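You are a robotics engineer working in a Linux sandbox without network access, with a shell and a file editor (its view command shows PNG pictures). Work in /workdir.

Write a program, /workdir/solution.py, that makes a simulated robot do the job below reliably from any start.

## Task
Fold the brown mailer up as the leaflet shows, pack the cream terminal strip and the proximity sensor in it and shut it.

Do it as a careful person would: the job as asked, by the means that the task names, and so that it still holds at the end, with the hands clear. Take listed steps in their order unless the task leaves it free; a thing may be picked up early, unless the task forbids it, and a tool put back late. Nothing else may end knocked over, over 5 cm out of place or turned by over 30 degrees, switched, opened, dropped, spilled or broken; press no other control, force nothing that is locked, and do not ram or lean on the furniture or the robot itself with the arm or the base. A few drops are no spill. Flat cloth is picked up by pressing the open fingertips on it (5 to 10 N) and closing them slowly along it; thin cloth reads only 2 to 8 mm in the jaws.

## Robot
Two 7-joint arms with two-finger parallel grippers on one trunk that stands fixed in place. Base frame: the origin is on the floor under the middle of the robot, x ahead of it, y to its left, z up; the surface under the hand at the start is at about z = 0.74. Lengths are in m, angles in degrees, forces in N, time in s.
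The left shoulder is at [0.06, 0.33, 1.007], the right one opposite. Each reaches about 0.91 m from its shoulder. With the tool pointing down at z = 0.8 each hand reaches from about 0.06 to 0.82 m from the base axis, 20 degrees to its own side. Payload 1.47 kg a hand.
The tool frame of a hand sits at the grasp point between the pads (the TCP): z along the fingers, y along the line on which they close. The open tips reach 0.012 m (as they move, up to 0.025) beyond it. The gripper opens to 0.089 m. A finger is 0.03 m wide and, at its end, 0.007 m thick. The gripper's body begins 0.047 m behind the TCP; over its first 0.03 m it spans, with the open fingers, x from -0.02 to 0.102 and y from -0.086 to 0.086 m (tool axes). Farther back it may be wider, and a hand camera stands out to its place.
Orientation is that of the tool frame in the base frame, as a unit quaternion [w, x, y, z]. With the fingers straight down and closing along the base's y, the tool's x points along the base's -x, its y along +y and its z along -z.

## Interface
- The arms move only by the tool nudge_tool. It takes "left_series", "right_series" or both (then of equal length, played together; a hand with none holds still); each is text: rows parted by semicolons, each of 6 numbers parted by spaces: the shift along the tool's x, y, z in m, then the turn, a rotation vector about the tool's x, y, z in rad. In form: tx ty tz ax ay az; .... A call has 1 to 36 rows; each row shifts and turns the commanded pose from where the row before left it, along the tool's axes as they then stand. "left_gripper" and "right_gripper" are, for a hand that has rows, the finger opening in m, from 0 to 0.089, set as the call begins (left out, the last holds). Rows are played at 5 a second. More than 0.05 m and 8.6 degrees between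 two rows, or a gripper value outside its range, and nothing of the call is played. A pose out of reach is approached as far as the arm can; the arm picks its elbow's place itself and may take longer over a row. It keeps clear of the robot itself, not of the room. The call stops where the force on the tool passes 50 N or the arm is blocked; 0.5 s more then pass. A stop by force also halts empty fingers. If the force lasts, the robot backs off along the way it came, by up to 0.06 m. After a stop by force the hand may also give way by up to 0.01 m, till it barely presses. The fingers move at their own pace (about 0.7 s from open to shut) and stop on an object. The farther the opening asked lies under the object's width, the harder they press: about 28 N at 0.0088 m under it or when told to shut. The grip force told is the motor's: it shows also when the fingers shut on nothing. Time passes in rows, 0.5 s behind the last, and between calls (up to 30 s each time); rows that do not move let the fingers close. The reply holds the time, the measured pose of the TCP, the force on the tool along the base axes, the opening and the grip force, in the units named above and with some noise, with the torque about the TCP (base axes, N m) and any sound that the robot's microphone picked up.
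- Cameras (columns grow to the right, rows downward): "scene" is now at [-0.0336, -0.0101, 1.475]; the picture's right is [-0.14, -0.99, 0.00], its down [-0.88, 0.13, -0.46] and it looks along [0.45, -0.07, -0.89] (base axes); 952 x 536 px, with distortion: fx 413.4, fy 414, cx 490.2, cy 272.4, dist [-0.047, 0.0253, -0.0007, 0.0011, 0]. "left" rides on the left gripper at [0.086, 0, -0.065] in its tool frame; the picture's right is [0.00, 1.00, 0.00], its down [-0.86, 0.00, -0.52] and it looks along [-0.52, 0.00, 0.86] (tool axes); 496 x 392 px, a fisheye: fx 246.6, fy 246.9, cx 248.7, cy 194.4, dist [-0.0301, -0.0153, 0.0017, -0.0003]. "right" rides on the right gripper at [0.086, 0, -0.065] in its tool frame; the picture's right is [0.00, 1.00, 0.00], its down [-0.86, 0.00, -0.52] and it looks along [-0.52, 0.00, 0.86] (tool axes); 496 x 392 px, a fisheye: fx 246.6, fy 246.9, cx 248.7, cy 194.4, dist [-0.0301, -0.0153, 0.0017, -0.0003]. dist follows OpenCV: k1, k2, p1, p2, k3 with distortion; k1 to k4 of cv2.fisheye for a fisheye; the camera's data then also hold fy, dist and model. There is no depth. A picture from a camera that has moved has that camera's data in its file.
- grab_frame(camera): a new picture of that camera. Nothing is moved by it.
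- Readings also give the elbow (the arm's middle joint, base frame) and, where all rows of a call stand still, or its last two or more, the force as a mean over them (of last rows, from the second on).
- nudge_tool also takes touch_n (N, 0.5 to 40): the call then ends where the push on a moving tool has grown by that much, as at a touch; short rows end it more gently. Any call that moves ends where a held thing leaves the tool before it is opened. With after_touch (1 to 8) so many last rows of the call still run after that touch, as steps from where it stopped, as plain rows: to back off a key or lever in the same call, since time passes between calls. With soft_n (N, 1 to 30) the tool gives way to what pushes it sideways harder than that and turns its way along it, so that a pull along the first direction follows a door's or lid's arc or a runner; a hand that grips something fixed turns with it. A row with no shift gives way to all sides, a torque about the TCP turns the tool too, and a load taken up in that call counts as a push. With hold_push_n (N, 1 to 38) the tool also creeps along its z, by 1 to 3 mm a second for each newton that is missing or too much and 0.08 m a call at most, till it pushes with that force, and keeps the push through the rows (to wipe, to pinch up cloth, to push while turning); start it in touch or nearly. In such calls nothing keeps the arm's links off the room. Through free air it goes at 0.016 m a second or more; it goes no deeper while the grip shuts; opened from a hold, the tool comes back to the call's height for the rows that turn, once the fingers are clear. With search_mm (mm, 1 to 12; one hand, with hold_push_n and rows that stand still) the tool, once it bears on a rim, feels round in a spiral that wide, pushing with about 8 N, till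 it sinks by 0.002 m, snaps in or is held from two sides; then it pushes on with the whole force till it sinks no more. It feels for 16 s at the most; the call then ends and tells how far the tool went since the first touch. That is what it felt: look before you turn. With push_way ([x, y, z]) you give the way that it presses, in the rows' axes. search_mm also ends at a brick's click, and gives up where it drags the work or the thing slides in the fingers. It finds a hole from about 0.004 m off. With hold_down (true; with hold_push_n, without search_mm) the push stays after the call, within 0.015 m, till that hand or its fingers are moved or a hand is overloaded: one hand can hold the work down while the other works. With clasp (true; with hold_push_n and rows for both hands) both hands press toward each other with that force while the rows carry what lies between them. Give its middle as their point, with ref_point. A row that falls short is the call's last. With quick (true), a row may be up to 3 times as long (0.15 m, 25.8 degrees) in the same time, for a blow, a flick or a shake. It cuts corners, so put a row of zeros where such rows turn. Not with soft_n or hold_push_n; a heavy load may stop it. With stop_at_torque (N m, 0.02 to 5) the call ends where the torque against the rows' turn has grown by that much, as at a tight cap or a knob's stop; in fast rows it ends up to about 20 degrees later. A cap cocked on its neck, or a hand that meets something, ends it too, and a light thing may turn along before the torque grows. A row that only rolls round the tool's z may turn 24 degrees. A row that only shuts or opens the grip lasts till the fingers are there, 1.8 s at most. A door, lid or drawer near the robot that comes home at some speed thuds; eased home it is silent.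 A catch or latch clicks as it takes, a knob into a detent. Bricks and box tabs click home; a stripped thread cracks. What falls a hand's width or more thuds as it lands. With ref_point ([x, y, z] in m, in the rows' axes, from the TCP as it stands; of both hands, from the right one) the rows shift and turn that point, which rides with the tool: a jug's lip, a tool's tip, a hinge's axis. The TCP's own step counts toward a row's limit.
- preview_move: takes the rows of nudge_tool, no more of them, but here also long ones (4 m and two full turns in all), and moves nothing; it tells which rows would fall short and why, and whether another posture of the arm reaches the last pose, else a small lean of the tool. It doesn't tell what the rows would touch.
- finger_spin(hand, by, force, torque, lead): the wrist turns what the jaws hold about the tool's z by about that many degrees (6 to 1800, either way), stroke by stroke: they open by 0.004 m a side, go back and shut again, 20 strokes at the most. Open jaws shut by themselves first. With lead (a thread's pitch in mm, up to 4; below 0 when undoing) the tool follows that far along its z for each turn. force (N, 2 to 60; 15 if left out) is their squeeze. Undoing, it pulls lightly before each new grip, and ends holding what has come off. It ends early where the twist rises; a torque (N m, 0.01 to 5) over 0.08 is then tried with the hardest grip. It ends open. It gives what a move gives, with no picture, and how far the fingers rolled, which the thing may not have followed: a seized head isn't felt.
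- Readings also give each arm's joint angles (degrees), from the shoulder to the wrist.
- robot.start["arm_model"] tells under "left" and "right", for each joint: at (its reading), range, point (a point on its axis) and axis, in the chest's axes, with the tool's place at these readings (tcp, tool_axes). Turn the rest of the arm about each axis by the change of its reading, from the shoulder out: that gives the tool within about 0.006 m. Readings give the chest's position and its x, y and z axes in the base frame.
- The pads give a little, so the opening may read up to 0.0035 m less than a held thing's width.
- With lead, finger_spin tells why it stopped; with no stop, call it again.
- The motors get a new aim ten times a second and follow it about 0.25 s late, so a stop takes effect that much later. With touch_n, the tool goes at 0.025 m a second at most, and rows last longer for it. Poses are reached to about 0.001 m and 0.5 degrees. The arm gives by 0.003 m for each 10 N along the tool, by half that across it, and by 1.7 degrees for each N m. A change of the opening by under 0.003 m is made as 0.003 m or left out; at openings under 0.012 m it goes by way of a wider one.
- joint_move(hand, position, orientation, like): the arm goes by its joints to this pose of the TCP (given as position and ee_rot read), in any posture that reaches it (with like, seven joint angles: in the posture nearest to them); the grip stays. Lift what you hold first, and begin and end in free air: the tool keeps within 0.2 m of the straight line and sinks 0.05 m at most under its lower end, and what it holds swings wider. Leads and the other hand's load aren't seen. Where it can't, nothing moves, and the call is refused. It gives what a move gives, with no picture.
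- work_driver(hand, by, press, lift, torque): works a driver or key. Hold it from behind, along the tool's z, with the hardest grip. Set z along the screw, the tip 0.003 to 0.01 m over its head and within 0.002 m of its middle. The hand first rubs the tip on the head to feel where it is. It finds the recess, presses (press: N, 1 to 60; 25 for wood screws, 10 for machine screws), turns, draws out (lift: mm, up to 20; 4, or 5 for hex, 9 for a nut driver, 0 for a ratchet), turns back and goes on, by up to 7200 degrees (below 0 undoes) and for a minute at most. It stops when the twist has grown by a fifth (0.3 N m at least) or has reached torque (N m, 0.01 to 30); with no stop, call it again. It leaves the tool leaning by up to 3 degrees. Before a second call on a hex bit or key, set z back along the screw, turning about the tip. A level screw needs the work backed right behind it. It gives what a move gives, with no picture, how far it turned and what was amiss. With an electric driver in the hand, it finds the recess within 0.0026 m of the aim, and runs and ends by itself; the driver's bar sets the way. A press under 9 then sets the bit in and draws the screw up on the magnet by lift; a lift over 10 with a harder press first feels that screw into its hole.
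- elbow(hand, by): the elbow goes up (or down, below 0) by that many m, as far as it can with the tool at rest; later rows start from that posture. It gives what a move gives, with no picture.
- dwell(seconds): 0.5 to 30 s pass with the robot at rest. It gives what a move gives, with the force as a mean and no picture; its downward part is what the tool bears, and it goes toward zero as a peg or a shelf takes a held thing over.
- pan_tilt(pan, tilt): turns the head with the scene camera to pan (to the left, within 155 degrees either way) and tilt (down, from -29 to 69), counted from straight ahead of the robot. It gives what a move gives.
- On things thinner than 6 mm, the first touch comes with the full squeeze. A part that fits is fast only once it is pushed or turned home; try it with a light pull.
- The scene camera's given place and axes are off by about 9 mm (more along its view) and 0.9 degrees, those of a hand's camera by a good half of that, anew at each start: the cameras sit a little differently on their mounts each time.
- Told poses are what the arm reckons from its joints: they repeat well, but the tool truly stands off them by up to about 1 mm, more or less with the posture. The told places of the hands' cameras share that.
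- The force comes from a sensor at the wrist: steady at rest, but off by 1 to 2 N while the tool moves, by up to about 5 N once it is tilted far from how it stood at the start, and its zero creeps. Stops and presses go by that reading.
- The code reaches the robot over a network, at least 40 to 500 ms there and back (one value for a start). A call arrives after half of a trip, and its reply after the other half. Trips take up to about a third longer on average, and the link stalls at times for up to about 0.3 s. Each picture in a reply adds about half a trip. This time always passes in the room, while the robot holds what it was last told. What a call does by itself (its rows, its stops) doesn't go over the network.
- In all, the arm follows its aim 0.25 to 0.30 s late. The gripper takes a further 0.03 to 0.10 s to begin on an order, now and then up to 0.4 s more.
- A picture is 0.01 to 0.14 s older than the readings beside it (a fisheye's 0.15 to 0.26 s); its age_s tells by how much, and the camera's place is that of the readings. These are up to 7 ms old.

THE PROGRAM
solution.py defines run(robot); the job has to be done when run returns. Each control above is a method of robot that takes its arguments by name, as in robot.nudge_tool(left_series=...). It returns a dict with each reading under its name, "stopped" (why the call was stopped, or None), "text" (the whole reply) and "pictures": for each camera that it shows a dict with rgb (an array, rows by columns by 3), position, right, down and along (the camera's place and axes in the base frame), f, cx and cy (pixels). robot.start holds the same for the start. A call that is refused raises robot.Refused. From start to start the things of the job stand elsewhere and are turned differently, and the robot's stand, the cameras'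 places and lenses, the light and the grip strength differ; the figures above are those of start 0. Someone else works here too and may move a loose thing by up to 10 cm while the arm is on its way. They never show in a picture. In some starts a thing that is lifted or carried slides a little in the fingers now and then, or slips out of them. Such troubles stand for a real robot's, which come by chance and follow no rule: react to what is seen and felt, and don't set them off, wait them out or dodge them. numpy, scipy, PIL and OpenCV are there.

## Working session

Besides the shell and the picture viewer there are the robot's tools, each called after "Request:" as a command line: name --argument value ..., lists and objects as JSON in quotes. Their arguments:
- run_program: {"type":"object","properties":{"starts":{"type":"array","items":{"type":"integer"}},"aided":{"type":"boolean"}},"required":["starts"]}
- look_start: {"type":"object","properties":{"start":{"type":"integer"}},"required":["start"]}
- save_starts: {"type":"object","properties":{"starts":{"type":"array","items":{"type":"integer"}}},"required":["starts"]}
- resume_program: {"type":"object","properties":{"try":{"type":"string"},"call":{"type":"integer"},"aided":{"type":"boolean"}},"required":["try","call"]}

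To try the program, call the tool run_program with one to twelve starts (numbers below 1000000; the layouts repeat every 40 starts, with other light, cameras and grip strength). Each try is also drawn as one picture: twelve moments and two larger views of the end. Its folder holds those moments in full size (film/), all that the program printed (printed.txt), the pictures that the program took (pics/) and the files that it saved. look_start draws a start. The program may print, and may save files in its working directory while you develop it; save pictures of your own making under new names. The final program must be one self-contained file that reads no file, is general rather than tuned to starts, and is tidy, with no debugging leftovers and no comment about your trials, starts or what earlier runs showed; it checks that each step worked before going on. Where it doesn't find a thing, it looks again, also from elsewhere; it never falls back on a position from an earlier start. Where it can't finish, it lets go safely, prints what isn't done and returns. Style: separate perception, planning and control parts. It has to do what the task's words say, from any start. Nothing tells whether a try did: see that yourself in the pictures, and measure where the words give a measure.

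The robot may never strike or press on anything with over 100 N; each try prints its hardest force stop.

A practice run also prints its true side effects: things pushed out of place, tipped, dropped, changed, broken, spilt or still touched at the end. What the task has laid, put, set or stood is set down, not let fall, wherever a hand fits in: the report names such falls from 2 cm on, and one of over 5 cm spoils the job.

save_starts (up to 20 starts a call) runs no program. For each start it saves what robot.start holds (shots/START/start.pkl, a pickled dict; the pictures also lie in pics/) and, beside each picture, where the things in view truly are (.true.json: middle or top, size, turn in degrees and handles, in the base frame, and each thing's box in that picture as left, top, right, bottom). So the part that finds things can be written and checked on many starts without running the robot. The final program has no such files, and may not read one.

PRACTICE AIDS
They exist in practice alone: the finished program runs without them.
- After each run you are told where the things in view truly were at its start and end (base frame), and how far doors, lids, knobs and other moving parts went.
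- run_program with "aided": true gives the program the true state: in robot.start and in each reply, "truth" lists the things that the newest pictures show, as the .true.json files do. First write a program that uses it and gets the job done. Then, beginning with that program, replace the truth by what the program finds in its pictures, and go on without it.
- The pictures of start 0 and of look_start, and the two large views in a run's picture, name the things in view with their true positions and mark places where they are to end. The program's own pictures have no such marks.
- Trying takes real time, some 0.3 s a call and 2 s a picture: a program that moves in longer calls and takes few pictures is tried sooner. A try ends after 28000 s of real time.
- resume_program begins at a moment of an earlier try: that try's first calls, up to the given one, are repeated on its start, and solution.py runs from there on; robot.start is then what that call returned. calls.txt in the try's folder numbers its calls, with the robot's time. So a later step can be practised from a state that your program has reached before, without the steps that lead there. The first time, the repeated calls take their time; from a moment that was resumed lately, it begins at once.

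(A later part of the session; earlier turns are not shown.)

```bash
cd /workdir; cat src/e_*.py src/f_*.py
```

```text
# ======================================================================================
# Planning: where to work, and the postures of the arms
# ======================================================================================

def choose_work_place(table, mailer):
    """A place for the mailer in easy reach, with room for its flaps, for the hands and for the drag there."""
    def area_within(points, frame, boxes):
        return np.any([within(points, frame, *box) for box in boxes], axis=0).sum() * WORKSPACE.cell ** 2

    def cost(place):
        drag = [blend(mailer.frame, place.frame, share) for share in (0.25, 0.5, 0.75)]
        swept = sum(area_within(table.low, frame, [(64, 232), (100, 146)]) for frame in drag)
        crowded = area_within(table.low, place.frame, [(75, 245), (135, 190)]) + area_within(table.tall, place.frame, [(215, 170), (110, 330)])
        cramped = area_within(table.tall, place.frame, [(245, 200), (110, 470)])
        awkward = ((place.x - 475) / 35) ** 2 + (place.y / 90) ** 2 + ((place.yaw - place.y / 25) / 5) ** 2
        return awkward + swept / 200 + crowded / 100 + cramped / 3000

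    first = max(410, table.edge + HALF_DEPTH + 22)
    return min((Mailer(x, y, yaw) for x in first + np.arange(0, 110, 12) for y in range(-180, 181, 15) for yaw in (-6, 0, 6)), key=cost)


ARM_RADII = np.array([60, 60, 62, 55, 50, 50, 55, 48, 45, 50, 42, 28])
HEAD_POST = (-70.0, 0.0, 40.0)


class Arm:
    """An arm's kinematics, for many postures at once."""

    def __init__(self, start, side):
        model = start["arm_model"][NAME[side]]
        chest = pose_of(1000 * np.array(start["chest position"]), np.array(start["chest axes"]).T)
        axes = np.array(model["axis"]) @ chest[:3, :3].T
        self.zero, self.limits = np.array(model["at"]), np.array(model["range"])
        self.points = apply(chest, 1000 * np.array(model["point"]))
        self.axes = axes / np.linalg.norm(axes, axis=1, keepdims=True)
        self.tool = chest @ pose_of(1000 * np.array(model["tcp"]), Rotation.from_matrix(np.array(model["tool_axes"]).T).as_matrix())

    def chain(self, joints):
        """The tool's position and rotation, and the point and axis of each joint."""
        rotation, shift, points, axes = np.tile(np.eye(3), (len(joints), 1, 1)), 0, [], []
        for point, axis, change in zip(self.points, self.axes, np.radians(joints - self.zero).T):
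            points.append(rotation @ point + shift)
            axes.append(rotation @ axis)
            rotation = rotation @ Rotation.from_rotvec(np.outer(change, axis)).as_matrix()
            shift = points[-1] - rotation @ point
        return rotation @ self.tool[:3, 3] + shift, rotation @ self.tool[:3, :3], np.stack(points, 1), np.stack(axes, 1)

    def solve(self, joints, pose, rounds):
        """Moves postures to a pose by the least turn of the joints, as the robot does; also gives their miss."""
        for left in range(rounds, -1, -1):
            position, rotation, points, axes = self.chain(joints)
            miss = np.c_[pose[..., :3, 3] - position, 300 * rotvec(pose[..., :3, :3] @ rotation.transpose(0, 2, 1))]
            if not left:
                return joints, np.linalg.norm(miss, axis=1)
            effect = np.concatenate([np.cross(axes, position[:, None] - points), 300 * axes], axis=2)
            change = np.degrees(effect @ np.linalg.solve(effect.transpose(0, 2, 1) @ effect + 20 * np.eye(6), miss[..., None]))[..., 0]
            change /= np.maximum(1, abs(change).max(axis=1, keepdims=True) / 20)
            joints = np.clip(joints + change, *self.limits.T)

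    def postures(self, pose):
        """A spread of the postures that reach a pose without the upper arm twisted round."""
        seeds = [(shoulder, 20, twist, 100, forearm, 70, roll) for shoulder in range(-90, 91, 30)
                 for twist in (-70, -25, 25, 70) for forearm in (-60, 60) for roll in (-110, 0, 110)]
        joints, miss = self.solve(np.array(seeds, float), pose, 25)
        joints = joints[(miss < 1) & (abs(joints[:, 2]) < 85)]
        return joints[np.unique(np.round(joints / 25), axis=0, return_index=True)[1]]

    def balls(self, joints):
        """The middles of the balls, of ARM_RADII, that stand for the arm from the upper arm to the camera."""
        position, rotation, points, axes = self.chain(joints)
        shoulder, upper, elbow, wrist = points[:, 0], points[:, 2], points[:, 3], points[:, 4]
        fore = wrist + axes[:, 4] * ((elbow - wrist) * axes[:, 4]).sum(axis=1, keepdims=True)
        hand = [position + rotation @ spot for spot in ((0, 0, -247), (0, 0, -175), (0, 0, -100), (0, 0, -35), (88, 0, -82))]
        return np.stack([(shoulder + upper) / 2, upper, elbow, 0.8 * fore + 0.2 * wrist, 0.55 * fore + 0.45 * wrist,
                         0.3 * fore + 0.7 * wrist, wrist, *hand], axis=1)


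@dataclass(frozen=True)
class Option:
    """A way, with the arm's posture at home as it sets out and its posture at work, before it leaves."""
    cost: float
    way: dict
    at_home: np.ndarray
    at_work: np.ndarray


def least_cost(options):
    return min((option.cost for option in options), default=np.inf)


class Planner:
    """Chooses among ways, and the posture in which to begin one, by following them through in thought."""

    def __init__(self, start):
        self.arms = {side: Arm(start, side) for side in NAME}
        self.room, self.middle = (-650.0, 650.0), 0.0
        posts = [((*arm.points[0, :2], 68.0), TABLE_Z + 290) for arm in self.arms.values()] + [(HEAD_POST, TABLE_Z + 760)]
        self.body = np.array([(x, y, z, radius) for (x, y, radius), top in posts for z in np.arange(TABLE_Z, top, 55)])

    def home(self, side, rotation):
        """The hand's pose out at its own side, where the arm can change its posture freely."""
        y = np.clip(side * max(300, side * self.middle + 390), self.room[0] + 240, self.room[1] - 240)
        return pose_of((*((410, y) + 120 * rotation[:2, 2]), TABLE_Z + 320), rotation)

    def balls(self, side, joints):
        """The balls (x, y, z, radius) that stand for an arm in one posture."""
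        return np.c_[self.arms[side].balls(joints[None])[0], ARM_RADII]

    def wants(self, side, joints, other):
        """How near postures come to the robot itself, the table and its ends, and the joints' limits."""
        arm = self.arms[side]
        balls = arm.balls(joints)

        def clearance(things, first):
            distance = np.linalg.norm(balls[:, first:, None] - things[:, :3], axis=3)
            return (distance - ARM_RADII[first:, None] - things[:, 3]).min(axis=(1, 2))

        low, high = self.room
        inside = (np.minimum(balls[..., 1] - low, high - balls[..., 1]) - ARM_RADII).min(axis=1)
        height = (balls[:, :7, 2] - ARM_RADII[:7]).min(axis=1) - TABLE_Z
        margin = np.minimum(joints - arm.limits[:, 0], arm.limits[:, 1] - joints).min(axis=1)
        return np.c_[(50 - clearance(self.body, 2)) / 25, (45 - clearance(self.balls(-side, other), 0)) / 12, (40 - inside) / 20,
                     (150 - height) / 50, (20 - margin) / 8, (45 - joints[:, 3]) / 15, (25 - joints[:, 5]) / 15]

    def strain(self, side, joints, other):
        return (np.maximum(self.wants(side, joints, other), 0) ** 2).sum(axis=1)

    def stages(self, side, start, joints, count):
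        """Even stages from start to each of several postures, with the tool on a straight line: poses, postures, misses."""
        arm, shares = self.arms[side], np.linspace(0, 1, count + 1)[:, None, None]
        between = (start + shares * (joints - start)).reshape(-1, 7)
        position, rotation = arm.chain(between)[:2]
        first, *_, last = position.reshape(count + 1, -1, 3)
        poses = np.tile(np.eye(4), (len(between), 1, 1))
        poses[:, :3, :3], poses[:, :3, 3] = rotation, (first + shares * (last - first)).reshape(-1, 3)
        return poses, *arm.solve(between, poses, 4)

    def swing(self, side, start, joints, other):
        """The cost of going by the joints from start to each of several postures."""
        _, stages, miss = self.stages(side, start, joints, 8)
        strain = (self.strain(side, stages, other) + 2 * miss).reshape(-1, len(joints))
        return strain.max(axis=0) - strain[0] + np.linalg.norm(joints - start, axis=1) / 1000

    def follow(self, side, joints, start, poses, other):
        """Takes several postures from the pose start through others: their worst strain, their travel, their ends."""
        worst, travel = np.zeros((2, len(joints)))
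        for pose in densify(start, poses, 40, 10):
            moved, miss = self.arms[side].solve(joints, pose, 3)
            travel += np.linalg.norm(moved - joints, axis=1)
            joints = moved
            worst = np.maximum(worst, self.strain(side, joints, other) + 2 * miss)
        return worst, travel, joints

    def options(self, side, ways, frame, start, others):
        """The options for going one of the ways from the posture start, best first; earlier ways are liked better.

        others tells how the other arm stands, from which leg on; None names the way out from home.
        """
        found = []
        for number, way in enumerate(ways):
            legs = {name: [frame @ pose for pose in leg] for name, leg in way.items()}
            poses = sum(legs.values(), [])
            pose, other = self.home(side, poses[0][:3, :3]), others[None]
            at_home = at_work = joints = self.arms[side].postures(pose)
            if not len(at_home):
                continue
            costs, worst = self.swing(side, start, at_home, other) + number / 2, 0
            for name, leg in {**legs, "home": [self.home(side, poses[-1][:3, :3])]}.items():
                other, at_work = others.get(name, other), joints if name == "leave" else at_work
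                strain, travel, joints = self.follow(side, joints, pose, leg, other)
                costs, worst, pose = costs + travel / 600, np.maximum(worst, strain), leg[-1]
            found += [Option(cost, way, *postures) for cost, *postures in zip(costs + worst, at_home, at_work)]
        return sorted(found, key=lambda option: option.cost)

    def making_room(self, side, options, ways, frame, other):
        """The best of a holding hand's options, ranked together with what the other hand has to do beside it."""
        def cost(holding, parked):
            return least_cost(self.options(-side, ways, frame, other, {None: holding, UNHELD: parked}))

        ranked, unhindered = [], options and cost(options[0].at_home, options[0].at_home)
        for option in options[:10]:
            if option.cost + unhindered + 1.5 < least_cost(ranked):
                ranked.append(replace(option, cost=option.cost + cost(option.at_work, option.at_home)))
        return sorted(ranked, key=lambda option: option.cost)


# ======================================================================================
# Control
# ======================================================================================

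ROWS_A_CALL = 36


class Rig:
    """Turns poses into the robot's calls and keeps its latest readings."""

    def __init__(self, robot):
        self.robot, self.readings, self.clicks = robot, robot.start, 0
        self.aims = {side: self.pose(side) for side in NAME}

    def read(self, side, name):
        return np.array(self.readings[f"{NAME[side]}_{name}"])

    def pose(self, side):
        w, x, y, z = self.read(side, "ee_rot")
        return pose_of(1000 * self.read(side, "position"), Rotation.from_quat([x, y, z, w]).as_matrix())

    def opening(self, side):
        return 1000 * float(self.read(side, "opening"))

    def force(self, side):
        return self.read(side, "wrist_force")

    def joints(self, side):
        return self.read(side, "joint angles")

    def call(self, control, **arguments):
        """Runs one of the robot's controls and gives why it stopped, or None."""
        try:
            self.readings = getattr(self.robot, control)(**arguments)
        except self.robot.Refused as refusal:
            raise Failed(f"the robot refused {control}: {refusal}") from refusal
        self.clicks += sum(line.count("click") for line in self.readings["text"].splitlines() if line.startswith("heard"))
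        return self.readings["stopped"]

    def picture(self, camera):
        return self.robot.grab_frame(camera=camera)["pictures"][camera]

    def wait(self, seconds):
        self.call("dwell", seconds=seconds)

    def settle(self, side):
        """Reckons further rows from where the tool is measured to be."""
        self.aims[side] = self.pose(side)

    def play(self, side, poses, grip=None, **options):
        """Plays one row for each pose and gives why the hand stopped, or None."""
        if grip is not None:
            options[f"{NAME[side]}_gripper"] = grip / 1000
        for first in range(0, len(poses), ROWS_A_CALL):
            part = poses[first:first + ROWS_A_CALL]
            steps = [np.linalg.solve(before, after) for before, after in zip([self.aims[side]] + part, part)]
            rows = [" ".join(f"{value:.6f}" for value in (*step[:3, 3] / 1000, *rotvec(step[:3, :3]))) for step in steps]
            stopped = self.call("nudge_tool", **{f"{NAME[side]}_series": "; ".join(rows)}, **options)
            self.aims[side] = part[-1]
            if "out of reach" in self.readings["text"]:
                stopped = stopped or (gap(self.pose(side), part[-1])[0] > 10 and "the pose is out of reach")
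                self.settle(side)
            if stopped:
                self.settle(side)
                return stopped
        return None

    def move(self, side, poses, grip=None, step=20.0, turn_step=6.0):
        """Goes through poses. A flap that leaves the open jaws is no reason to stop."""
        way = densify(self.aims[side], poses, step, turn_step)
        for _ in range(3):
            stopped = self.play(side, way, grip)
            if not stopped:
                return
            if "left the tool" not in stopped:
                break
            nearest = int(np.argmin([sum(gap(self.aims[side], pose)) for pose in way]))
            way = densify(self.aims[side], way[nearest:], step + 1, turn_step + 1)
        raise Failed(f"the {NAME[side]} hand was held up: {stopped}")

    def grip(self, side, opening):
        self.play(side, [self.aims[side]] * 2, opening)

    def touch(self, side, poses, force, step=2.5):
        """Goes gently through poses till the push has grown by force; tells whether it did."""
        return bool(self.play(side, densify(self.aims[side], poses, step, 3), touch_n=force))

    def push(self, side, poses, force, way, **options):
        """Plays rows while the tool keeps up a push along a way given in the base frame."""
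        along = self.aims[side][:3, :3].T @ way / np.linalg.norm(way)
        return self.play(side, poses, hold_push_n=float(force), push_way=along.tolist(), **options)

    def press_down(self, side, force):
        """Keeps pressing down where the tool is, while the other hand works."""
        self.push(side, [self.aims[side]] * 5, force, (0, 0, -1), hold_down=True)
        self.settle(side)

    def swing(self, side, pose, joints):
        """Goes to a pose by the joints, into the posture nearest to the one given."""
        x, y, z, w = Rotation.from_matrix(pose[:3, :3]).as_quat().tolist()
        stopped = self.call("joint_move", hand=NAME[side], position=(pose[:3, 3] / 1000).tolist(),
                            orientation=[w, x, y, z], like=joints.tolist())
        self.settle(side)
        if stopped:
            raise Failed(f"the {NAME[side]} arm was held up: {stopped}")


class Trip:
    """A hand on a way, which is laid out in a frame."""

    def __init__(self, rig, side, way, frame):
        self.rig, self.side, self.way, self.frame = rig, side, way, frame

    def poses(self, *legs):
        return [self.frame @ pose for leg in legs for pose in self.way[leg]]

    def go(self, *legs, **options):
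        self.rig.move(self.side, self.poses(*legs), **options)

    def grip(self, opening):
        """Sets the jaws and gives the opening that they come to."""
        self.rig.grip(self.side, opening)
        return self.rig.opening(self.side)

    def touch(self, leg, force):
        """Feels along a leg; gives how far above its end the touch came, or None."""
        poses = self.poses(leg)
        if self.rig.touch(self.side, poses, force):
            return self.rig.pose(self.side)[2, 3] - poses[-1][2, 3]
        return None
```

```bash
cd /workdir; sed -n 1,320p src/g_job.py
```

```text
# ======================================================================================
# The job
# ======================================================================================

TRIES = 3
SET_TIME = 12
WORST_COST = 25
SHUT = 85


def holds_card(opening):
    return CARD - 1.6 < opening < CARD + 2.5


def holds_doubled_card(opening):
    return 2 * CARD - 1 < opening < 2 * CARD + 6


def holds(part, opening):
    return part.height - 7 < opening < part.width + 4


class Job:
    """The steps of the leaflet, each checked before the next begins."""

    def __init__(self, robot):
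        self.rig, self.sight, self.planner = Rig(robot), Sight(), Planner(robot.start)
        self.mailer = self.table = self.holder = self.carrier = None
        self.loose, self.packed = (), {}

    # ---- Looking

    def look(self, camera):
        if camera != "scene":
            self.rig.wait(0.5)
        return self.sight.view(camera, self.rig.picture(camera))

    def find_mailer(self, hands=()):
        """Looks where the mailer is now and how far its loose creases are bent; gives how far it has moved."""
        sight, before = self.sight, self.mailer
        views = [self.look(camera) for camera in ("scene", *(NAME[side] for side in hands))]
        mailer = sight.fit(views, before, creases=self.loose)
        if sight.agreement(views[0], mailer) < 0.85:
            rough = sight.search(views[0], sight.search(views[0], before, range(-48, 49, 6)), range(-6, 7, 3))
            mailer = max(mailer, sight.fit(views, rough, creases=self.loose), key=lambda guess: sight.agreement(views[0], guess))
        if sight.agreement(views[0], mailer) < 0.6:
            raise Failed("the mailer is not seen in the shape that it should have")
        self.mailer = mailer
        distance, angle = gap(before.frame, mailer.frame)
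        return distance + 2 * angle

    def expect(self, folds):
        self.mailer = self.mailer.folded(folds)

    # ---- Going out and coming home

    def options(self, side, ways, frame, others=None, beside=None):
        """A hand's options; beside are the ways of the other hand, if that is to work while this one holds."""
        joints, other = self.rig.joints(side), self.rig.joints(-side)
        options = self.planner.options(side, ways, frame, joints, {None: other, **(others or {})})
        return self.planner.making_room(side, options, beside, frame, other) if beside else options

    def swing(self, side, joints):
        """Changes an arm's posture, in stages so short that the tool strays little."""
        start = self.rig.joints(side)
        poses, postures, _ = self.planner.stages(side, start, joints[None], 1 + int(abs(joints - start)[:6].max() / 70))
        for pose, posture in zip(poses[1:], postures[1:]):
            self.rig.swing(side, pose, posture)

    def set_out(self, side, ways, opening, frame=None, **planning):
        """Chooses a way and swings the arm, at home, into the posture for it."""
        frame = self.mailer.frame if frame is None else frame
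        trouble = "no posture suits its way"
        for option in self.options(side, ways, frame, **planning)[:4]:
            if option.cost < WORST_COST:
                try:
                    self.swing(side, option.at_home)
                except Failed as failure:
                    trouble = failure
                    continue
                self.rig.grip(side, opening)
                return Trip(self.rig, side, option.way, frame)
        raise Failed(f"the {NAME[side]} hand cannot set out: {trouble}")

    def go_home(self, side):
        self.rig.settle(side)
        self.rig.move(side, [self.planner.home(side, self.rig.pose(side)[:3, :3])], step=40, turn_step=8)

    def let_go(self, trip, opening=None):
        if opening:
            trip.grip(opening)
        self.rig.settle(trip.side)
        trip.go("leave")
        self.go_home(trip.side)

    def better_hand(self, working, holding):
        """The hand that had better work while the other holds; both kinds of ways are made for a given side."""
        return min(NAME, key=lambda side: least_cost(self.options(-side, holding(-side), self.mailer.frame, beside=working(side))))

    def approach(self, side, make_ways, opening, beside):
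        """Brings a hand up to the loose mailer, and starts afresh if that has been moved meanwhile."""
        for _ in range(TRIES):
            trip = self.set_out(side, make_ways(), opening, beside=beside())
            self.rig.move(side, trip.poses("approach")[:1], step=35)
            if self.find_mailer() < 12:
                trip.frame = self.mailer.frame
                trip.go("approach")
                return trip
            self.go_home(side)
            self.find_mailer()
        raise Failed("the mailer does not lie still")

    def hold_down(self, side, make_ways, force, leeway, beside):
        for _ in range(TRIES):
            trip = self.approach(side, make_ways, 0, beside)
            height = trip.touch("touch", 3)
            if height is not None and height < 11:
                self.rig.press_down(side, force)
                if self.find_mailer() < leeway:
                    return trip
            self.let_go(trip)
            self.find_mailer()
        raise Failed(f"the {NAME[side]} hand does not get the mailer under its fingers")

    def pinch(self, side, make_ways, opening, beside):
        for _ in range(TRIES):
            trip = self.approach(side, make_ways, opening, beside)
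            if holds_card(trip.grip(0)):
                trip.go("set", step=10, turn_step=3)
                return trip
            self.let_go(trip, opening)
            self.find_mailer()
        raise Failed(f"the {NAME[side]} hand does not get the card between its fingers")

    def pinch_front(self, side, beside):
        trip = self.pinch(side, lambda: ways_to_pinch_front(side, self.mailer.folds["front"]), 36, beside)
        self.expect({"front": 89.5})
        self.find_mailer()
        return trip

    # ---- The steps

    def survey(self):
        """Finds the blank and, from several sides, how the cameras sit."""
        rig, sight = self.rig, self.sight
        for side in NAME:
            pose = rig.pose(side)
            rig.move(side, [shifted(pose, (0, 0, max(0, TABLE_Z + 300 - pose[2, 3])))], FULL_OPENING)
            self.go_home(side)
        for pan, tilt in ((0, 58), (-25, 55), (25, 55), (0, 40)):
            rig.call("pan_tilt", pan=pan, tilt=tilt)
            view = self.look("scene")
            self.mailer = sight.fit([view], sight.search(view, Mailer(450, 0, 0), range(-75, 76, 3)), 30)
            if sight.agreement(view, self.mailer) > 0.6:
                break
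        else:
            raise Failed("the blank is not found")
        self.planner.middle = self.mailer.y
        self.planner.room = sight.survey_table(view, self.mailer).ends
        for side in NAME:
            self.go_home(side)

        for _ in range(TRIES):
            views = [self.look("scene")]
            for side in NAME:
                trip = self.set_out(side, ways_to_survey(side), FULL_OPENING, pose_of((min(self.mailer.x + 20, 520), self.mailer.y, TABLE_Z)))
                for leg in trip.way:
                    trip.go(leg, step=45, turn_step=8)
                    views.append(self.look(NAME[side]))
                self.go_home(side)
            views.append(self.look("scene"))
            mailer = sight.fit(views, self.mailer, 30, calibrate=True, reaches=(24, 12, 6, 3, 2))
            if min(sight.agreement(view, mailer) for view in views) > 0.85:
                self.mailer, self.table = mailer, sight.survey_table(views[-1], mailer)
                return
            sight.mounts = Sight().mounts
            self.find_mailer()
        raise Failed("the pictures of the blank do not agree")

    def lift_front_edge(self, trip):
        """Rubs the front edge up with one fingertip, which presses toward the held back crease."""
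        rig, side = self.rig, trip.side
        trip.go("approach", grip=LIFT_OPENING)
        rig.wait(0.5)
        zero = rig.force(side)
        height = trip.touch("touch", 2)
        if height is None or height > 12:
            return False
        frame, trip.frame = trip.frame, shifted(trip.frame, (0, 0, height - 2 * CARD))

        def rub(poses, tilt, force):
            way = frame[:3, :3] @ ry(tilt) @ (1, 0, 0)
            rig.push(side, poses, max(1, force - zero @ way), way)

        for _ in range(TRIES):
            trip.go("seat", step=4)
            rub([rig.aims[side]] * 5, 0, 5.5)
            if (rig.force(side) - zero)[2] < 4:
                break
            rig.settle(side)
            trip.frame = shifted(trip.frame, (0, 0, -0.6))
        for low, high in zip(LIFT_ANGLES, LIFT_ANGLES[1:]):
            rub(trip.poses(f"lift {high}"), (low + high) / 2 + 4, 5)
        rub(trip.poses("lower"), (LIFT_ANGLES[-1] + LIFT_RETURN) / 2 + 2, 3)
        rig.settle(side)
        trip.go("free")
        trip.frame = frame
        return True

    def raise_front_wall(self):
        rig, goal = self.rig, choose_work_place(self.table, self.mailer)

        def lifts(side):
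            return ways_to_lift(side, np.linalg.solve(self.mailer.frame, goal.frame))

        side = self.better_hand(lifts, ways_to_hold_back_wall)
        parked = rig.joints(-side)
        for _ in range(TRIES):
            holder = self.hold_down(-side, lambda: ways_to_hold_back_wall(-side), 25, 6, lambda: lifts(side))
            trip = self.set_out(side, lifts(side), LIFT_OPENING, others={UNHELD: parked})
            if self.lift_front_edge(trip):
                trip.go("scoop", grip=SCOOP_OPENING, step=15)
                trip.go("pinch", step=6, turn_step=3)
                if holds_card(trip.grip(0)):
                    break
                trip.grip(SCOOP_OPENING)
            rig.move(side, [shifted(rig.aims[side], (0, 0, 60))])
            self.go_home(side)
            self.let_go(holder)
            self.find_mailer()
        else:
            raise Failed("the front edge does not come up")
        rig.wait(SET_TIME)
        trip.go("rock")
        self.let_go(holder)
        trip.go(UNHELD)
        trip.go("drag", step=10, turn_step=3)
        trip.go("bend")
        rig.wait(SET_TIME)
        trip.go("ease")
        self.planner.middle = goal.y
        self.let_go(trip, 30)
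        self.go_home(-side)
        self.mailer, self.loose = goal.folded({"front": 85, "back": 40}), ("back",)
        self.find_mailer([side])

    def raise_back_wall(self):
        def bends(side):
            return ways_to_bend_back_wall(side, self.mailer.folds["back"])

        side = self.better_hand(bends, ways_to_hold_outer_wall)
        holder = self.hold_down(-side, lambda: ways_to_hold_outer_wall(-side), 20, 14, lambda: bends(side))
        for _ in range(TRIES):
            trip = self.set_out(side, bends(side), 0)
            trip.go("approach")
            trip.go("raise", step=10)
            trip.go("bend")
            self.rig.wait(SET_TIME)
            trip.go("ease", step=12)
            self.let_go(trip)
            self.expect({"back": 80})
            self.find_mailer([side])
            if self.mailer.folds["back"] > 62:
                self.let_go(holder)
                return
        raise Failed("the back wall does not stay up")

    def fold_ear(self, trip, wall):
        """Overbends an ear and tells whether it was felt to push back."""
        rig, side = self.rig, trip.side
        rig.move(side, trip.poses(f"bend {wall}")[:1], step=30)
        trip.go(f"bend {wall}", step=12)
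        rig.wait(SET_TIME)
        bent = rig.force(side)
        trip.go(f"ease {wall}")
        rig.wait(1)
        return 0.4 < np.linalg.norm(bent - rig.force(side)) < 8

    def fold_ears(self, side):
        """Folds in the two ears on one side while the other hand holds the front wall; gives that hold."""
        holder = self.pinch_front(-side, lambda: ways_to_fold_ears(side, self.mailer.folds))
        walls = ["back", "front"]
        for _ in range(TRIES):
            trip = self.set_out(side, ways_to_fold_ears(side, self.mailer.folds), 0)
            walls = [wall for wall in walls if not self.fold_ear(trip, wall)]
            self.go_home(side)
            self.expect({f"{NAME[side]} {wall} ear": 83 for wall in ("back", "front") if wall not in walls})
            self.find_mailer()
            if not walls:
                return holder
        raise Failed(f"the {NAME[side]} {walls[0]} ear does not fold")

    def roll_in(self, side, holder):
        """Raises a side wall, rolls its inner wall in and presses it; tells whether its tabs clicked home."""
        rig, level, clicks = self.rig, self.rig.aims[holder.side], self.rig.clicks
        trip = self.set_out(side, ways_to_roll_in(side), 0)

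        def tip_mailer(angles):
            pose = np.linalg.solve(trip.frame, level)
            rig.move(holder.side, [trip.frame @ rolled(holder.side, pose, angle) for angle in angles])

        tip_mailer(span(0, TIPPED, 1.5))
        trip.go("approach", step=30)
        trip.go("under", step=10)
        tip_mailer(span(TIPPED, 0, 1.5))
        trip.go("raise", step=8)
        rig.move(side, trip.poses("over")[:1], ROLL_IN[0][0])
        trip.go("over", step=6)
        rig.wait(SET_TIME)
        for (opening, *_), pose in zip(ROLL_IN, trip.poses("roll")):
            rig.move(side, [pose], opening, step=4)
        for _ in range(2 * TRIES):
            trip.grip(18)
            if trip.grip(0) < 3 * CARD + 0.8 or rig.clicks > clicks:
                break
        trip.grip(22)
        rig.move(side, trip.poses("clear")[:1])
        trip.go("clear", grip=0)
```

```bash
cd /workdir; sed -n 320,600p src/g_job.py; cat dev/hook.py
```

```text
        trip.go("clear", grip=0)
        trip.touch("press", 20)
        self.let_go(trip)
        return rig.clicks > clicks

    def lock_side_wall(self, side, holder):
        name = NAME[side]
        if not any(self.roll_in(side, holder) for _ in range(TRIES)):
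            raise Failed(f"the {name} side wall does not click home")
        self.expect({f"{name} outer": 90, f"{name} top": 85, f"{name} inner": 94, "front": 89, "back": 90,
                     f"{name} front ear": 90, f"{name} back ear": 90})

    def fold_sides(self):
        near = LEFT if self.mailer.y >= 0 else RIGHT
        self.let_go(self.fold_ears(-near), 36)
        self.expect({"front": 85})
        former = self.fold_ears(near)
        holder = self.pinch(near, lambda: ways_to_pinch_tuck(near, self.mailer.folds["back"]), 70, lambda: ways_to_roll_in(-near))
        self.let_go(former, 36)
        self.expect({"front": 85, "back": 91})
        self.find_mailer()
        self.lock_side_wall(-near, holder)
        self.let_go(holder, 50)
        self.loose = ("lid",)
        holder = self.pinch_front(-near, lambda: ways_to_roll_in(near))
        self.lock_side_wall(near, holder)
        self.let_go(holder, 36)
        self.find_mailer()

    def overview(self):
        """The head's view, and the tints of the table where the arms do not hide it."""
        view = self.look("scene")
        return view, self.sight.tints_past(view, np.vstack([self.planner.balls(side, self.rig.joints(side)) for side in NAME]))

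    def find_part(self, part, earlier):
        """Looks for a part on the table, first with the head, which saw the tints earlier there, then with the hands."""
        sight, (view, tints) = self.sight, self.overview()
        likely = newly_grey(tints, earlier) * (WITHIN_REACH.points(0)[..., 0] > self.table.edge)
        foot = sight.part_on_table(view, part, self.mailer, WITHIN_REACH, likely)
        for side in (part.side, -part.side):
            if foot is None:
                trip = self.set_out(side, ways_to_scan(side), FULL_OPENING)
                for leg in trip.way:
                    if foot is None:
                        trip.go(leg, step=40)
                        around = Plan.around(self.rig.pose(side)[:, 3], 340, 2.0)
                        foot = sight.part_on_table(self.look(NAME[side]), part, self.mailer, around)
                self.go_home(side)
        if foot is None:
            raise Failed(f"the {part.name} is not found")
        return foot

    def reach_for(self, part, foot):
        """Brings the better hand over a part and, if that lies on the table, looks at it again from there.

        Gives the trip that the hand is on, or None if the part is no longer near where it was.
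        """
        frame, inside = self.mailer.frame, part in self.packed
        opening = part.width + (11 if inside else 28)

        def ways(side, place, foot):
            return ways_to_pack(side, part, np.linalg.solve(frame, foot), opening, place, self.mailer.folds)

        def cost(side, place):
            return least_cost(self.options(side, ways(side, place, foot), frame)) + 8 * (place is None)

        side, place = min(product(NAME, (place_for(part, self.packed), None)), key=lambda choice: cost(*choice))
        trip = self.set_out(side, ways(side, place, foot), opening)
        trip.go("hover", step=30)
        if inside:
            return trip
        plan, aim_now = Plan.around(foot[:, 3], 120, 1.0), self.rig.aims[side]
        likely = within(plan.points(0), foot, part.length / 2 + 20, part.width / 2 + 15)
        foot = self.sight.part_on_table(self.look(NAME[side]), part, self.mailer, plan, likely)
        for way in [] if foot is None else ways(side, place, foot):
            if sum(gap(frame @ way["hover"][-1], aim_now)) < 45:
                return Trip(self.rig, side, way, frame)
        self.withdraw(side)
        return None

    def withdraw(self, side):
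        """Takes a hand straight up to above the lid, and home."""
        pose = self.rig.pose(side)
        self.rig.settle(side)
        self.rig.move(side, [shifted(pose, (0, 0, max(0, TABLE_Z + 270 - pose[2, 3])))])
        self.go_home(side)

    def carry(self, part, side, poses):
        """Carries a part through poses and tells whether it is still held."""
        self.rig.play(side, densify(self.rig.aims[side], poses, 14, 6))
        return holds(part, self.rig.opening(side))

    def release(self, side):
        self.rig.grip(side, min(self.rig.opening(side) + 9, FULL_OPENING))
        self.carrier = None

    def lay_in(self, part, trip):
        """Takes a part and sets it down in the mailer; tells whether it got there without being lost.

        A part that sits askew in the jaws, or does not go in, is put aside.
        """
        rig, side = self.rig, trip.side
        over, grasp = trip.poses("take")
        rig.move(side, trip.poses("hover")[-1:])
        rig.touch(side, [over, grasp], 6, step=5)
        if gap(rig.pose(side), grasp)[0] > 8 or not holds(part, trip.grip(0)):
            return False
        self.carrier = side
        if not self.carry(part, side, trip.poses("lift", "bring")):
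            return False
        self.find_mailer()
        overhang = self.sight.overhang(self.look(NAME[side]), rig.pose(side) @ np.linalg.inv(grasp_of(part)))
        offset = 0 if overhang is None else overhang - part.length / 2
        trip.frame = self.mailer.frame
        if "carry" in trip.way and abs(offset) < 18:
            trip.frame = self.mailer.frame @ pose_of((offset, 0, 0))
            if not self.carry(part, side, trip.poses("carry")):
                return False
            height = trip.touch("lower", 3)
            if not holds(part, rig.opening(side)):
                return False
            if height is None or height < 35:
                self.release(side)
                trip.go("leave", step=12)
                return True
            self.carry(part, side, trip.poses("carry"))
        if self.carry(part, side, trip.poses("put aside")[:1]):
            trip.touch("put aside", 3)
        return False

    def look_inside(self, side, parts):
        self.find_mailer()
        self.set_out(side, ways_to_look_inside(side), FULL_OPENING).go("view", step=40)
        self.packed = self.sight.parts_in_mailer(self.look(NAME[side]), parts, self.mailer)
        self.go_home(side)

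    def pack_part(self, part, earlier):
        """Packs a part. If it falls into the mailer, or lies in the way there, it is taken up and laid anew."""
        for _ in range(2 * TRIES):
            self.find_mailer()
            inside = part in self.packed
            trip = self.reach_for(part, self.mailer.frame @ self.packed[part] if inside else self.find_part(part, earlier))
            if trip:
                laid = self.lay_in(part, trip)
                if not laid:
                    self.release(trip.side)
                self.withdraw(trip.side)
                self.look_inside(trip.side, PARTS[:PARTS.index(part) + 1])
                if (laid or inside) and part in self.packed and lies_clear(part, self.packed[part]):
                    return
        raise Failed(f"the {part.name} does not get into the mailer")

    def pack(self):
        _, earlier = self.overview()
        for part in PARTS:
            self.pack_part(part, earlier)

    def fold_wing(self, side):
        """Folds a wing against the lid and keeps it squeezed there."""
        rig = self.rig
        for _ in range(TRIES):
            trip = self.set_out(side, ways_to_fold_wing(side), WING_OPENING)
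            rig.move(side, trip.poses("bend")[:1], step=30)
            trip.go("bend", step=12)
            for (opening, _), pose in zip(WING_SQUEEZE, trip.poses("squeeze")):
                rig.move(side, [pose], opening, step=5)
            if holds_doubled_card(trip.grip(0)):
                self.expect({f"{NAME[side]} wing": 170})
                return trip
            self.let_go(trip, WING_OPENING)
            self.find_mailer()
        raise Failed(f"the {NAME[side]} wing does not fold")

    def leave_wing(self, trip):
        self.let_go(trip, 24)
        self.expect({f"{NAME[trip.side]} wing": 103})

    def fold_flaps(self):
        """Folds the wings and the tuck; one hand always keeps the mailer in its place."""
        self.find_mailer()
        near = self.better_hand(ways_to_lower_lid, ways_to_hold_wall_top)
        tuck = self.pinch(near, lambda: ways_to_fold_tuck(near, self.mailer.folds), 44, lambda: ways_to_fold_wing(-near))
        self.expect({**UPRIGHT, "lid": 0})
        self.find_mailer()
        first = self.fold_wing(-near)
        tuck.go("bend")
        self.rig.wait(SET_TIME)
        if not holds_card(self.rig.opening(near)):
            raise Failed("the tuck has slipped from the fingers")
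        tuck.go("ease")
        self.let_go(tuck, 30)
        self.expect({"tuck": 70})
        self.find_mailer()
        second = self.fold_wing(near)
        self.leave_wing(first)
        self.holder = self.hold_down(-near, lambda: ways_to_hold_wall_top(-near), 12, 6, lambda: ways_to_lower_lid(near))
        self.leave_wing(second)

    def tuck_in(self, holder):
        """Lowers the lid with the tuck bent in; the hand that held the mailer takes it over. Gives that hand's trip."""
        rig, side = self.rig, -holder.side
        self.find_mailer()
        trip = self.set_out(side, ways_to_lower_lid(side, max(0, self.mailer.folds["lid"] - 4)), STRADDLE_OPENING)
        trip.go("approach")
        trip.go("bend", step=8)
        trip.go("lower", step=8)
        presser = Trip(rig, -side, ways_to_press_lid(-side)[0], trip.frame)
        rig.settle(-side)
        rig.move(-side, [shifted(rig.aims[-side], (0, 0, 15))])
        presser.go("approach")
        presser.go("take over", step=4)
        self.let_go(trip, STRADDLE_OPENING + 12)
        return presser

    def measure_lid(self):
        """Looks at the lid from both sides and gives how far it is down."""
        self.find_mailer()
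        for side in NAME:
            self.set_out(side, ways_to_look_at_lid(side), FULL_OPENING).go("view", step=40)
        for _ in range(2):
            self.find_mailer(NAME)
        for side in NAME:
            self.go_home(side)
        return self.mailer.folds["lid"]

    def shut(self):
        side = self.holder.side
        presser = self.tuck_in(self.holder)
        for force in (10, 16, 22):
            presser.touch("press", force)
            self.rig.wait(SET_TIME)
            self.let_go(presser)
            self.expect({"lid": 86, "tuck": 92, "left wing": 95, "right wing": 95})
            lid = self.measure_lid()
            if lid > SHUT:
                return
            if lid < TUCKED_IN - 8:
                presser = self.tuck_in(self.hold_down(side, lambda: ways_to_hold_wall_top(side), 12, 6, lambda: ways_to_lower_lid(-side)))
            else:
                presser = self.set_out(side, ways_to_press_lid(side), 0)
                presser.go("approach")
                presser.go("take over", step=4)
        self.let_go(presser)
        raise Failed("the lid does not stay shut")

    def give_up(self):
        """Sets down what is carried, lets go and takes both hands clear."""
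        rig = self.rig
        for side in NAME:
            with suppress(Failed):
                rig.settle(side)
                if side == self.carrier:
                    rig.touch(side, [shifted(rig.aims[side], (0, 0, TABLE_Z + 25 - rig.aims[side][2, 3]))], 3)
                rig.grip(side, min(rig.opening(side) + 20, FULL_OPENING))
                if rig.aims[side][2, 3] < TABLE_Z + 270:
                    rig.move(side, [rig.aims[side] @ pose_of((0, 0, -50))])
                self.withdraw(side)


def run(robot):
    job = Job(robot)
    steps = [("find the blank", job.survey), ("fold the front wall up", job.raise_front_wall),
             ("fold the back wall up", job.raise_back_wall), ("fold the ears and the side walls in", job.fold_sides),
             ("pack the parts", job.pack), ("fold the wings and the tuck", job.fold_flaps), ("shut the lid", job.shut)]
    for number, (_, step) in enumerate(steps):
        try:
            step()
        except Failed as failure:
            job.give_up()
            print(f"Stopped: {failure}. Not done: {'; '.join(what for what, _ in steps[number:])}.")
            return
    print("The mailer is folded, packed and shut.")


# ---- dev only
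import pickle, sys, time, base64, traceback
np.set_printoptions(suppress=True, precision=1, linewidth=200)
SHORT = {'front wall':'F','back wall':'B','left front ear':'lfe','right front ear':'rfe','left back ear':'lbe','right back ear':'rbe','left outer wall':'lo','right outer wall':'ro','left wall top':'lt','right wall top':'rt','left inner wall':'li','right inner wall':'ri','lid':'lid','left lid wing':'lw','right lid wing':'rw','tuck flap':'tuck'}
class D: job = None; lines = []; truth = {}; states = {}; shown = {}; n = 0; base = 0; pics = []; joints = []
def log(*a): D.lines.append(' '.join(str(v) for v in a))
def take(rep):
    for t in rep.get('truth') or []: D.truth[t['name']] = t
def tstate(full=False):
    m = D.truth.get('brown mailer')
    if not m: return ''
    s = 'T(%.0f %.0f z%.0f y%.1f t%.0f)' % (1000 * m['centre'][0], 1000 * m['centre'][1], 1000 * m['centre'][2] - 741, (m['yaw'] + 180) % 180 - 90, m['tilt'])
    for k, v in SHORT.items():
        t = D.truth.get('brown mailer ' + k)
        if t and (abs(t['now'] - D.shown.get(v, 0)) > 1.5 or (full and abs(t['now']) > 1.5)):
            s += ' %s=%.0f' % (v, t['now']); D.shown[v] = t['now']
    for k in ('cream terminal strip', 'proximity sensor'):
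        t = D.truth.get(k)
        if t and (np.abs(np.array(t['centre']) - D.shown.get(k, 0)).max() > .0025):
            s += ' %s(%.0f %.0f z%.0f y%.0f t%.0f)' % (k.split()[-1], *(1000 * np.array(t['centre']) - (0, 0, 740)), t['yaw'], t['tilt']); D.shown[k] = np.array(t['centre'])
    return s
def where():
    names = []
    f = sys._getframe(2)
    while f and len(names) < 9:
        me = f.f_locals.get('self')
        if isinstance(me, Trip) and f.f_code.co_name in ('go', 'touch'): names.append('+'.join(f.f_locals.get('legs') or [f.f_locals.get('leg')]))
        elif isinstance(me, Job): names.append(f.f_code.co_name); break
        f = f.f_back
    return '/'.join(reversed(names))
_call = Rig.call
def call(self, control, **a):
    try: r = _call(self, control, **a)
    except Failed as f: log('REFUSED', f); raise
    finally: D.n += 1
    take(self.readings)
    side = LEFT if ('left_series' in a or a.get('hand') == 'left') else RIGHT if ('right_series' in a or a.get('hand') == 'right') else getattr(D, 'side', LEFT)
    D.side = side
    p = self.pose(side); tip = apply(p, (0, 0, finger_length(min(self.opening(side), 89))))
    fr = D.job.mailer.frame if D.job and D.job.mailer else np.eye(4)
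    heard = [l for l in self.readings['text'].splitlines() if l.startswith('heard')]
    log('%3d %5.0fs %-26s %s %-4s p%s o%.1f f%s' % (D.base + D.n, self.readings['time_s'], where(), NAME[side][0], control[:4], apply(np.linalg.inv(fr), tip), self.opening(side), fr[:3, :3].T @ self.force(side)), tstate(), ('STOP ' + str(r)[:60]) if r else '', *heard)
    D.joints.append((D.base + D.n, side, self.joints(side).round().tolist()))
    if 'out of reach' in self.readings['text']: log('       REACH', self.joints(LEFT), self.joints(RIGHT), [l for l in self.readings['text'].splitlines() if 'reach' in l])
    return r
Rig.call = call
def picture(self, camera):
    rep = self.robot.grab_frame(camera=camera); D.n += 1; take(rep)
    D.pics.append((D.base + D.n, camera, {k: (cv2.imencode('.jpg', np.asarray(v), [1, 97, cv2.IMWRITE_JPEG_SAMPLING_FACTOR, cv2.IMWRITE_JPEG_SAMPLING_FACTOR_444])[1] if k == 'rgb' else v) for k, v in rep['pictures'][camera].items()}, dict(D.truth), D.job.mailer, where(), {s: (self.pose(s), self.opening(s)) for s in NAME}))
    return rep['pictures'][camera]
Rig.picture = picture
_find = Job.find_mailer
def find(self, *a, **k):
    t = time.process_time(); r = _find(self, *a, **k); m = self.mailer; T = D.truth.get('brown mailer')
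    err = ' err(%.1f %.1f %.1f)' % (m.x - 1000 * T['centre'][0], m.y - 1000 * T['centre'][1], m.yaw - ((T['yaw'] + 180) % 180 - 90)) if T else ''
    log('%3d    FIND %.1f %.1f %.1f moved %.1f%s ag %.2f cpu %.1f' % (D.base + D.n, m.x, m.y, m.yaw, r, err, D.ag, time.process_time() - t), ' '.join('%s=%.0f' % (c, m.folds[c]) for c in self.loose), tstate())
    return r
Job.find_mailer = find
_ag = Sight.agreement
def ag(self, *a):
    D.ag = _ag(self, *a); return D.ag
Sight.agreement = ag
_opt = Job.options
def options(self, side, ways, *a, **k):
    t = time.process_time(); o = _opt(self, side, ways, *a, **k)
    if o: log('       PLAN', NAME[side], 'way', [w is o[0].way for w in ways].index(True), 'cost %.1f' % o[0].cost, o[0].at_home.round(), 'cpu %.1f' % (time.process_time() - t))
    return o
Job.options = options
_mp = match_part
def match_part(image, plan, part, least, shade=float):
    scores = []; mm = cv2.minMaxLoc
    def spy(a): r = mm(a); scores.append(r[1]); return r
    cv2.minMaxLoc = spy
    try: f = _mp(image, plan, part, -9, shade)
    finally: cv2.minMaxLoc = mm
    r = (max(scores[-11:]), f[0, 3], f[1, 3], np.degrees(np.arctan2(f[1, 0], f[0, 0]))); T = [t for k, t in D.truth.items() if k.endswith(part.name)]
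    err = ' err(%.1f %.1f %.1f)' % (r[1] - 1000 * T[0]['centre'][0], r[2] - 1000 * T[0]['centre'][1], (r[3] - T[0]['yaw'] + 90) % 180 - 90) if T else ''
    log('       PART', part.name, shade.__name__, 'score %.2f at %.0f %.0f %.0f' % r, err, 'local', apply(np.linalg.inv(D.job.mailer.frame), (r[1], r[2], 740))[:2])
    return f if r[0] > least else None
_oh = Sight.overhang
def oh(self, view, grip):
    r = _oh(self, view, grip); T = [apply(np.linalg.inv(grip), 1000 * np.array(t['centre'])) for k, t in D.truth.items() if k.endswith(('strip', 'sensor'))]
    log('       OVERHANG', r, min(T, key=np.linalg.norm) if T else ''); return r
Sight.overhang = oh
def wrap(name):
    f = getattr(Job, name)
    def g(self, *a, **k):
        if name in SKIP: return
        log('==', name, a); r = f(self, *a, **k)
        m = self.mailer
        D.states[name] = (D.base + D.n, self.sight.mounts, self.sight.casts, (m.x, m.y, m.yaw, m.folds), vars(self.table), self.planner.middle, self.planner.room)
        log('== done', name, 'call', D.base + D.n, tstate(True))
        if name == UNTIL: raise Failed('dev stop')
        return r
    setattr(Job, name, g)
STEPS = [n for n in ('survey', 'raise_front_wall', 'raise_back_wall', 'fold_sides', 'pack', 'fold_flaps', 'shut') if hasattr(Job, n)]
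SKIP = STEPS[:STEPS.index(AFTER) + 1] if AFTER else []
for n in STEPS: wrap(n)
_init = Job.__init__
def init(self, robot):
    if AFTER:
        model, st = pickle.loads(base64.b64decode(STATE))
        robot.start.update({k: v for k, v in model.items() if k not in robot.start or k == 'arm_model'})
    _init(self, robot); D.job = self; take(robot.start)
    D.model = {k: robot.start[k] for k in ('arm_model', 'chest position', 'chest axes')}
    if AFTER:
        D.base, self.sight.mounts, self.sight.casts, m, t, self.planner.middle, self.planner.room = st
        self.mailer, self.table = Mailer(*m), Table(**t); self.loose = ('back',) if 'wall' in AFTER else () if AFTER == 'survey' else ('lid',)
Job.__init__ = init
_run = run
def run(robot):
    try: _run(robot)
    except Exception: log(traceback.format_exc()); print(traceback.format_exc()[-600:])
    finally:
        open('log.txt', 'w').write('\n'.join(D.lines) + '\n')
        pickle.dump((D.model, D.states), open('states.pkl', 'wb'))
        pickle.dump([(n, c, p, t, m and (m.x, m.y, m.yaw, m.folds), w, h) for n, c, p, t, m, w, h in D.pics], open('pics.pkl', 'wb'))
        pickle.dump(D.joints, open('joints.pkl', 'wb'))
```

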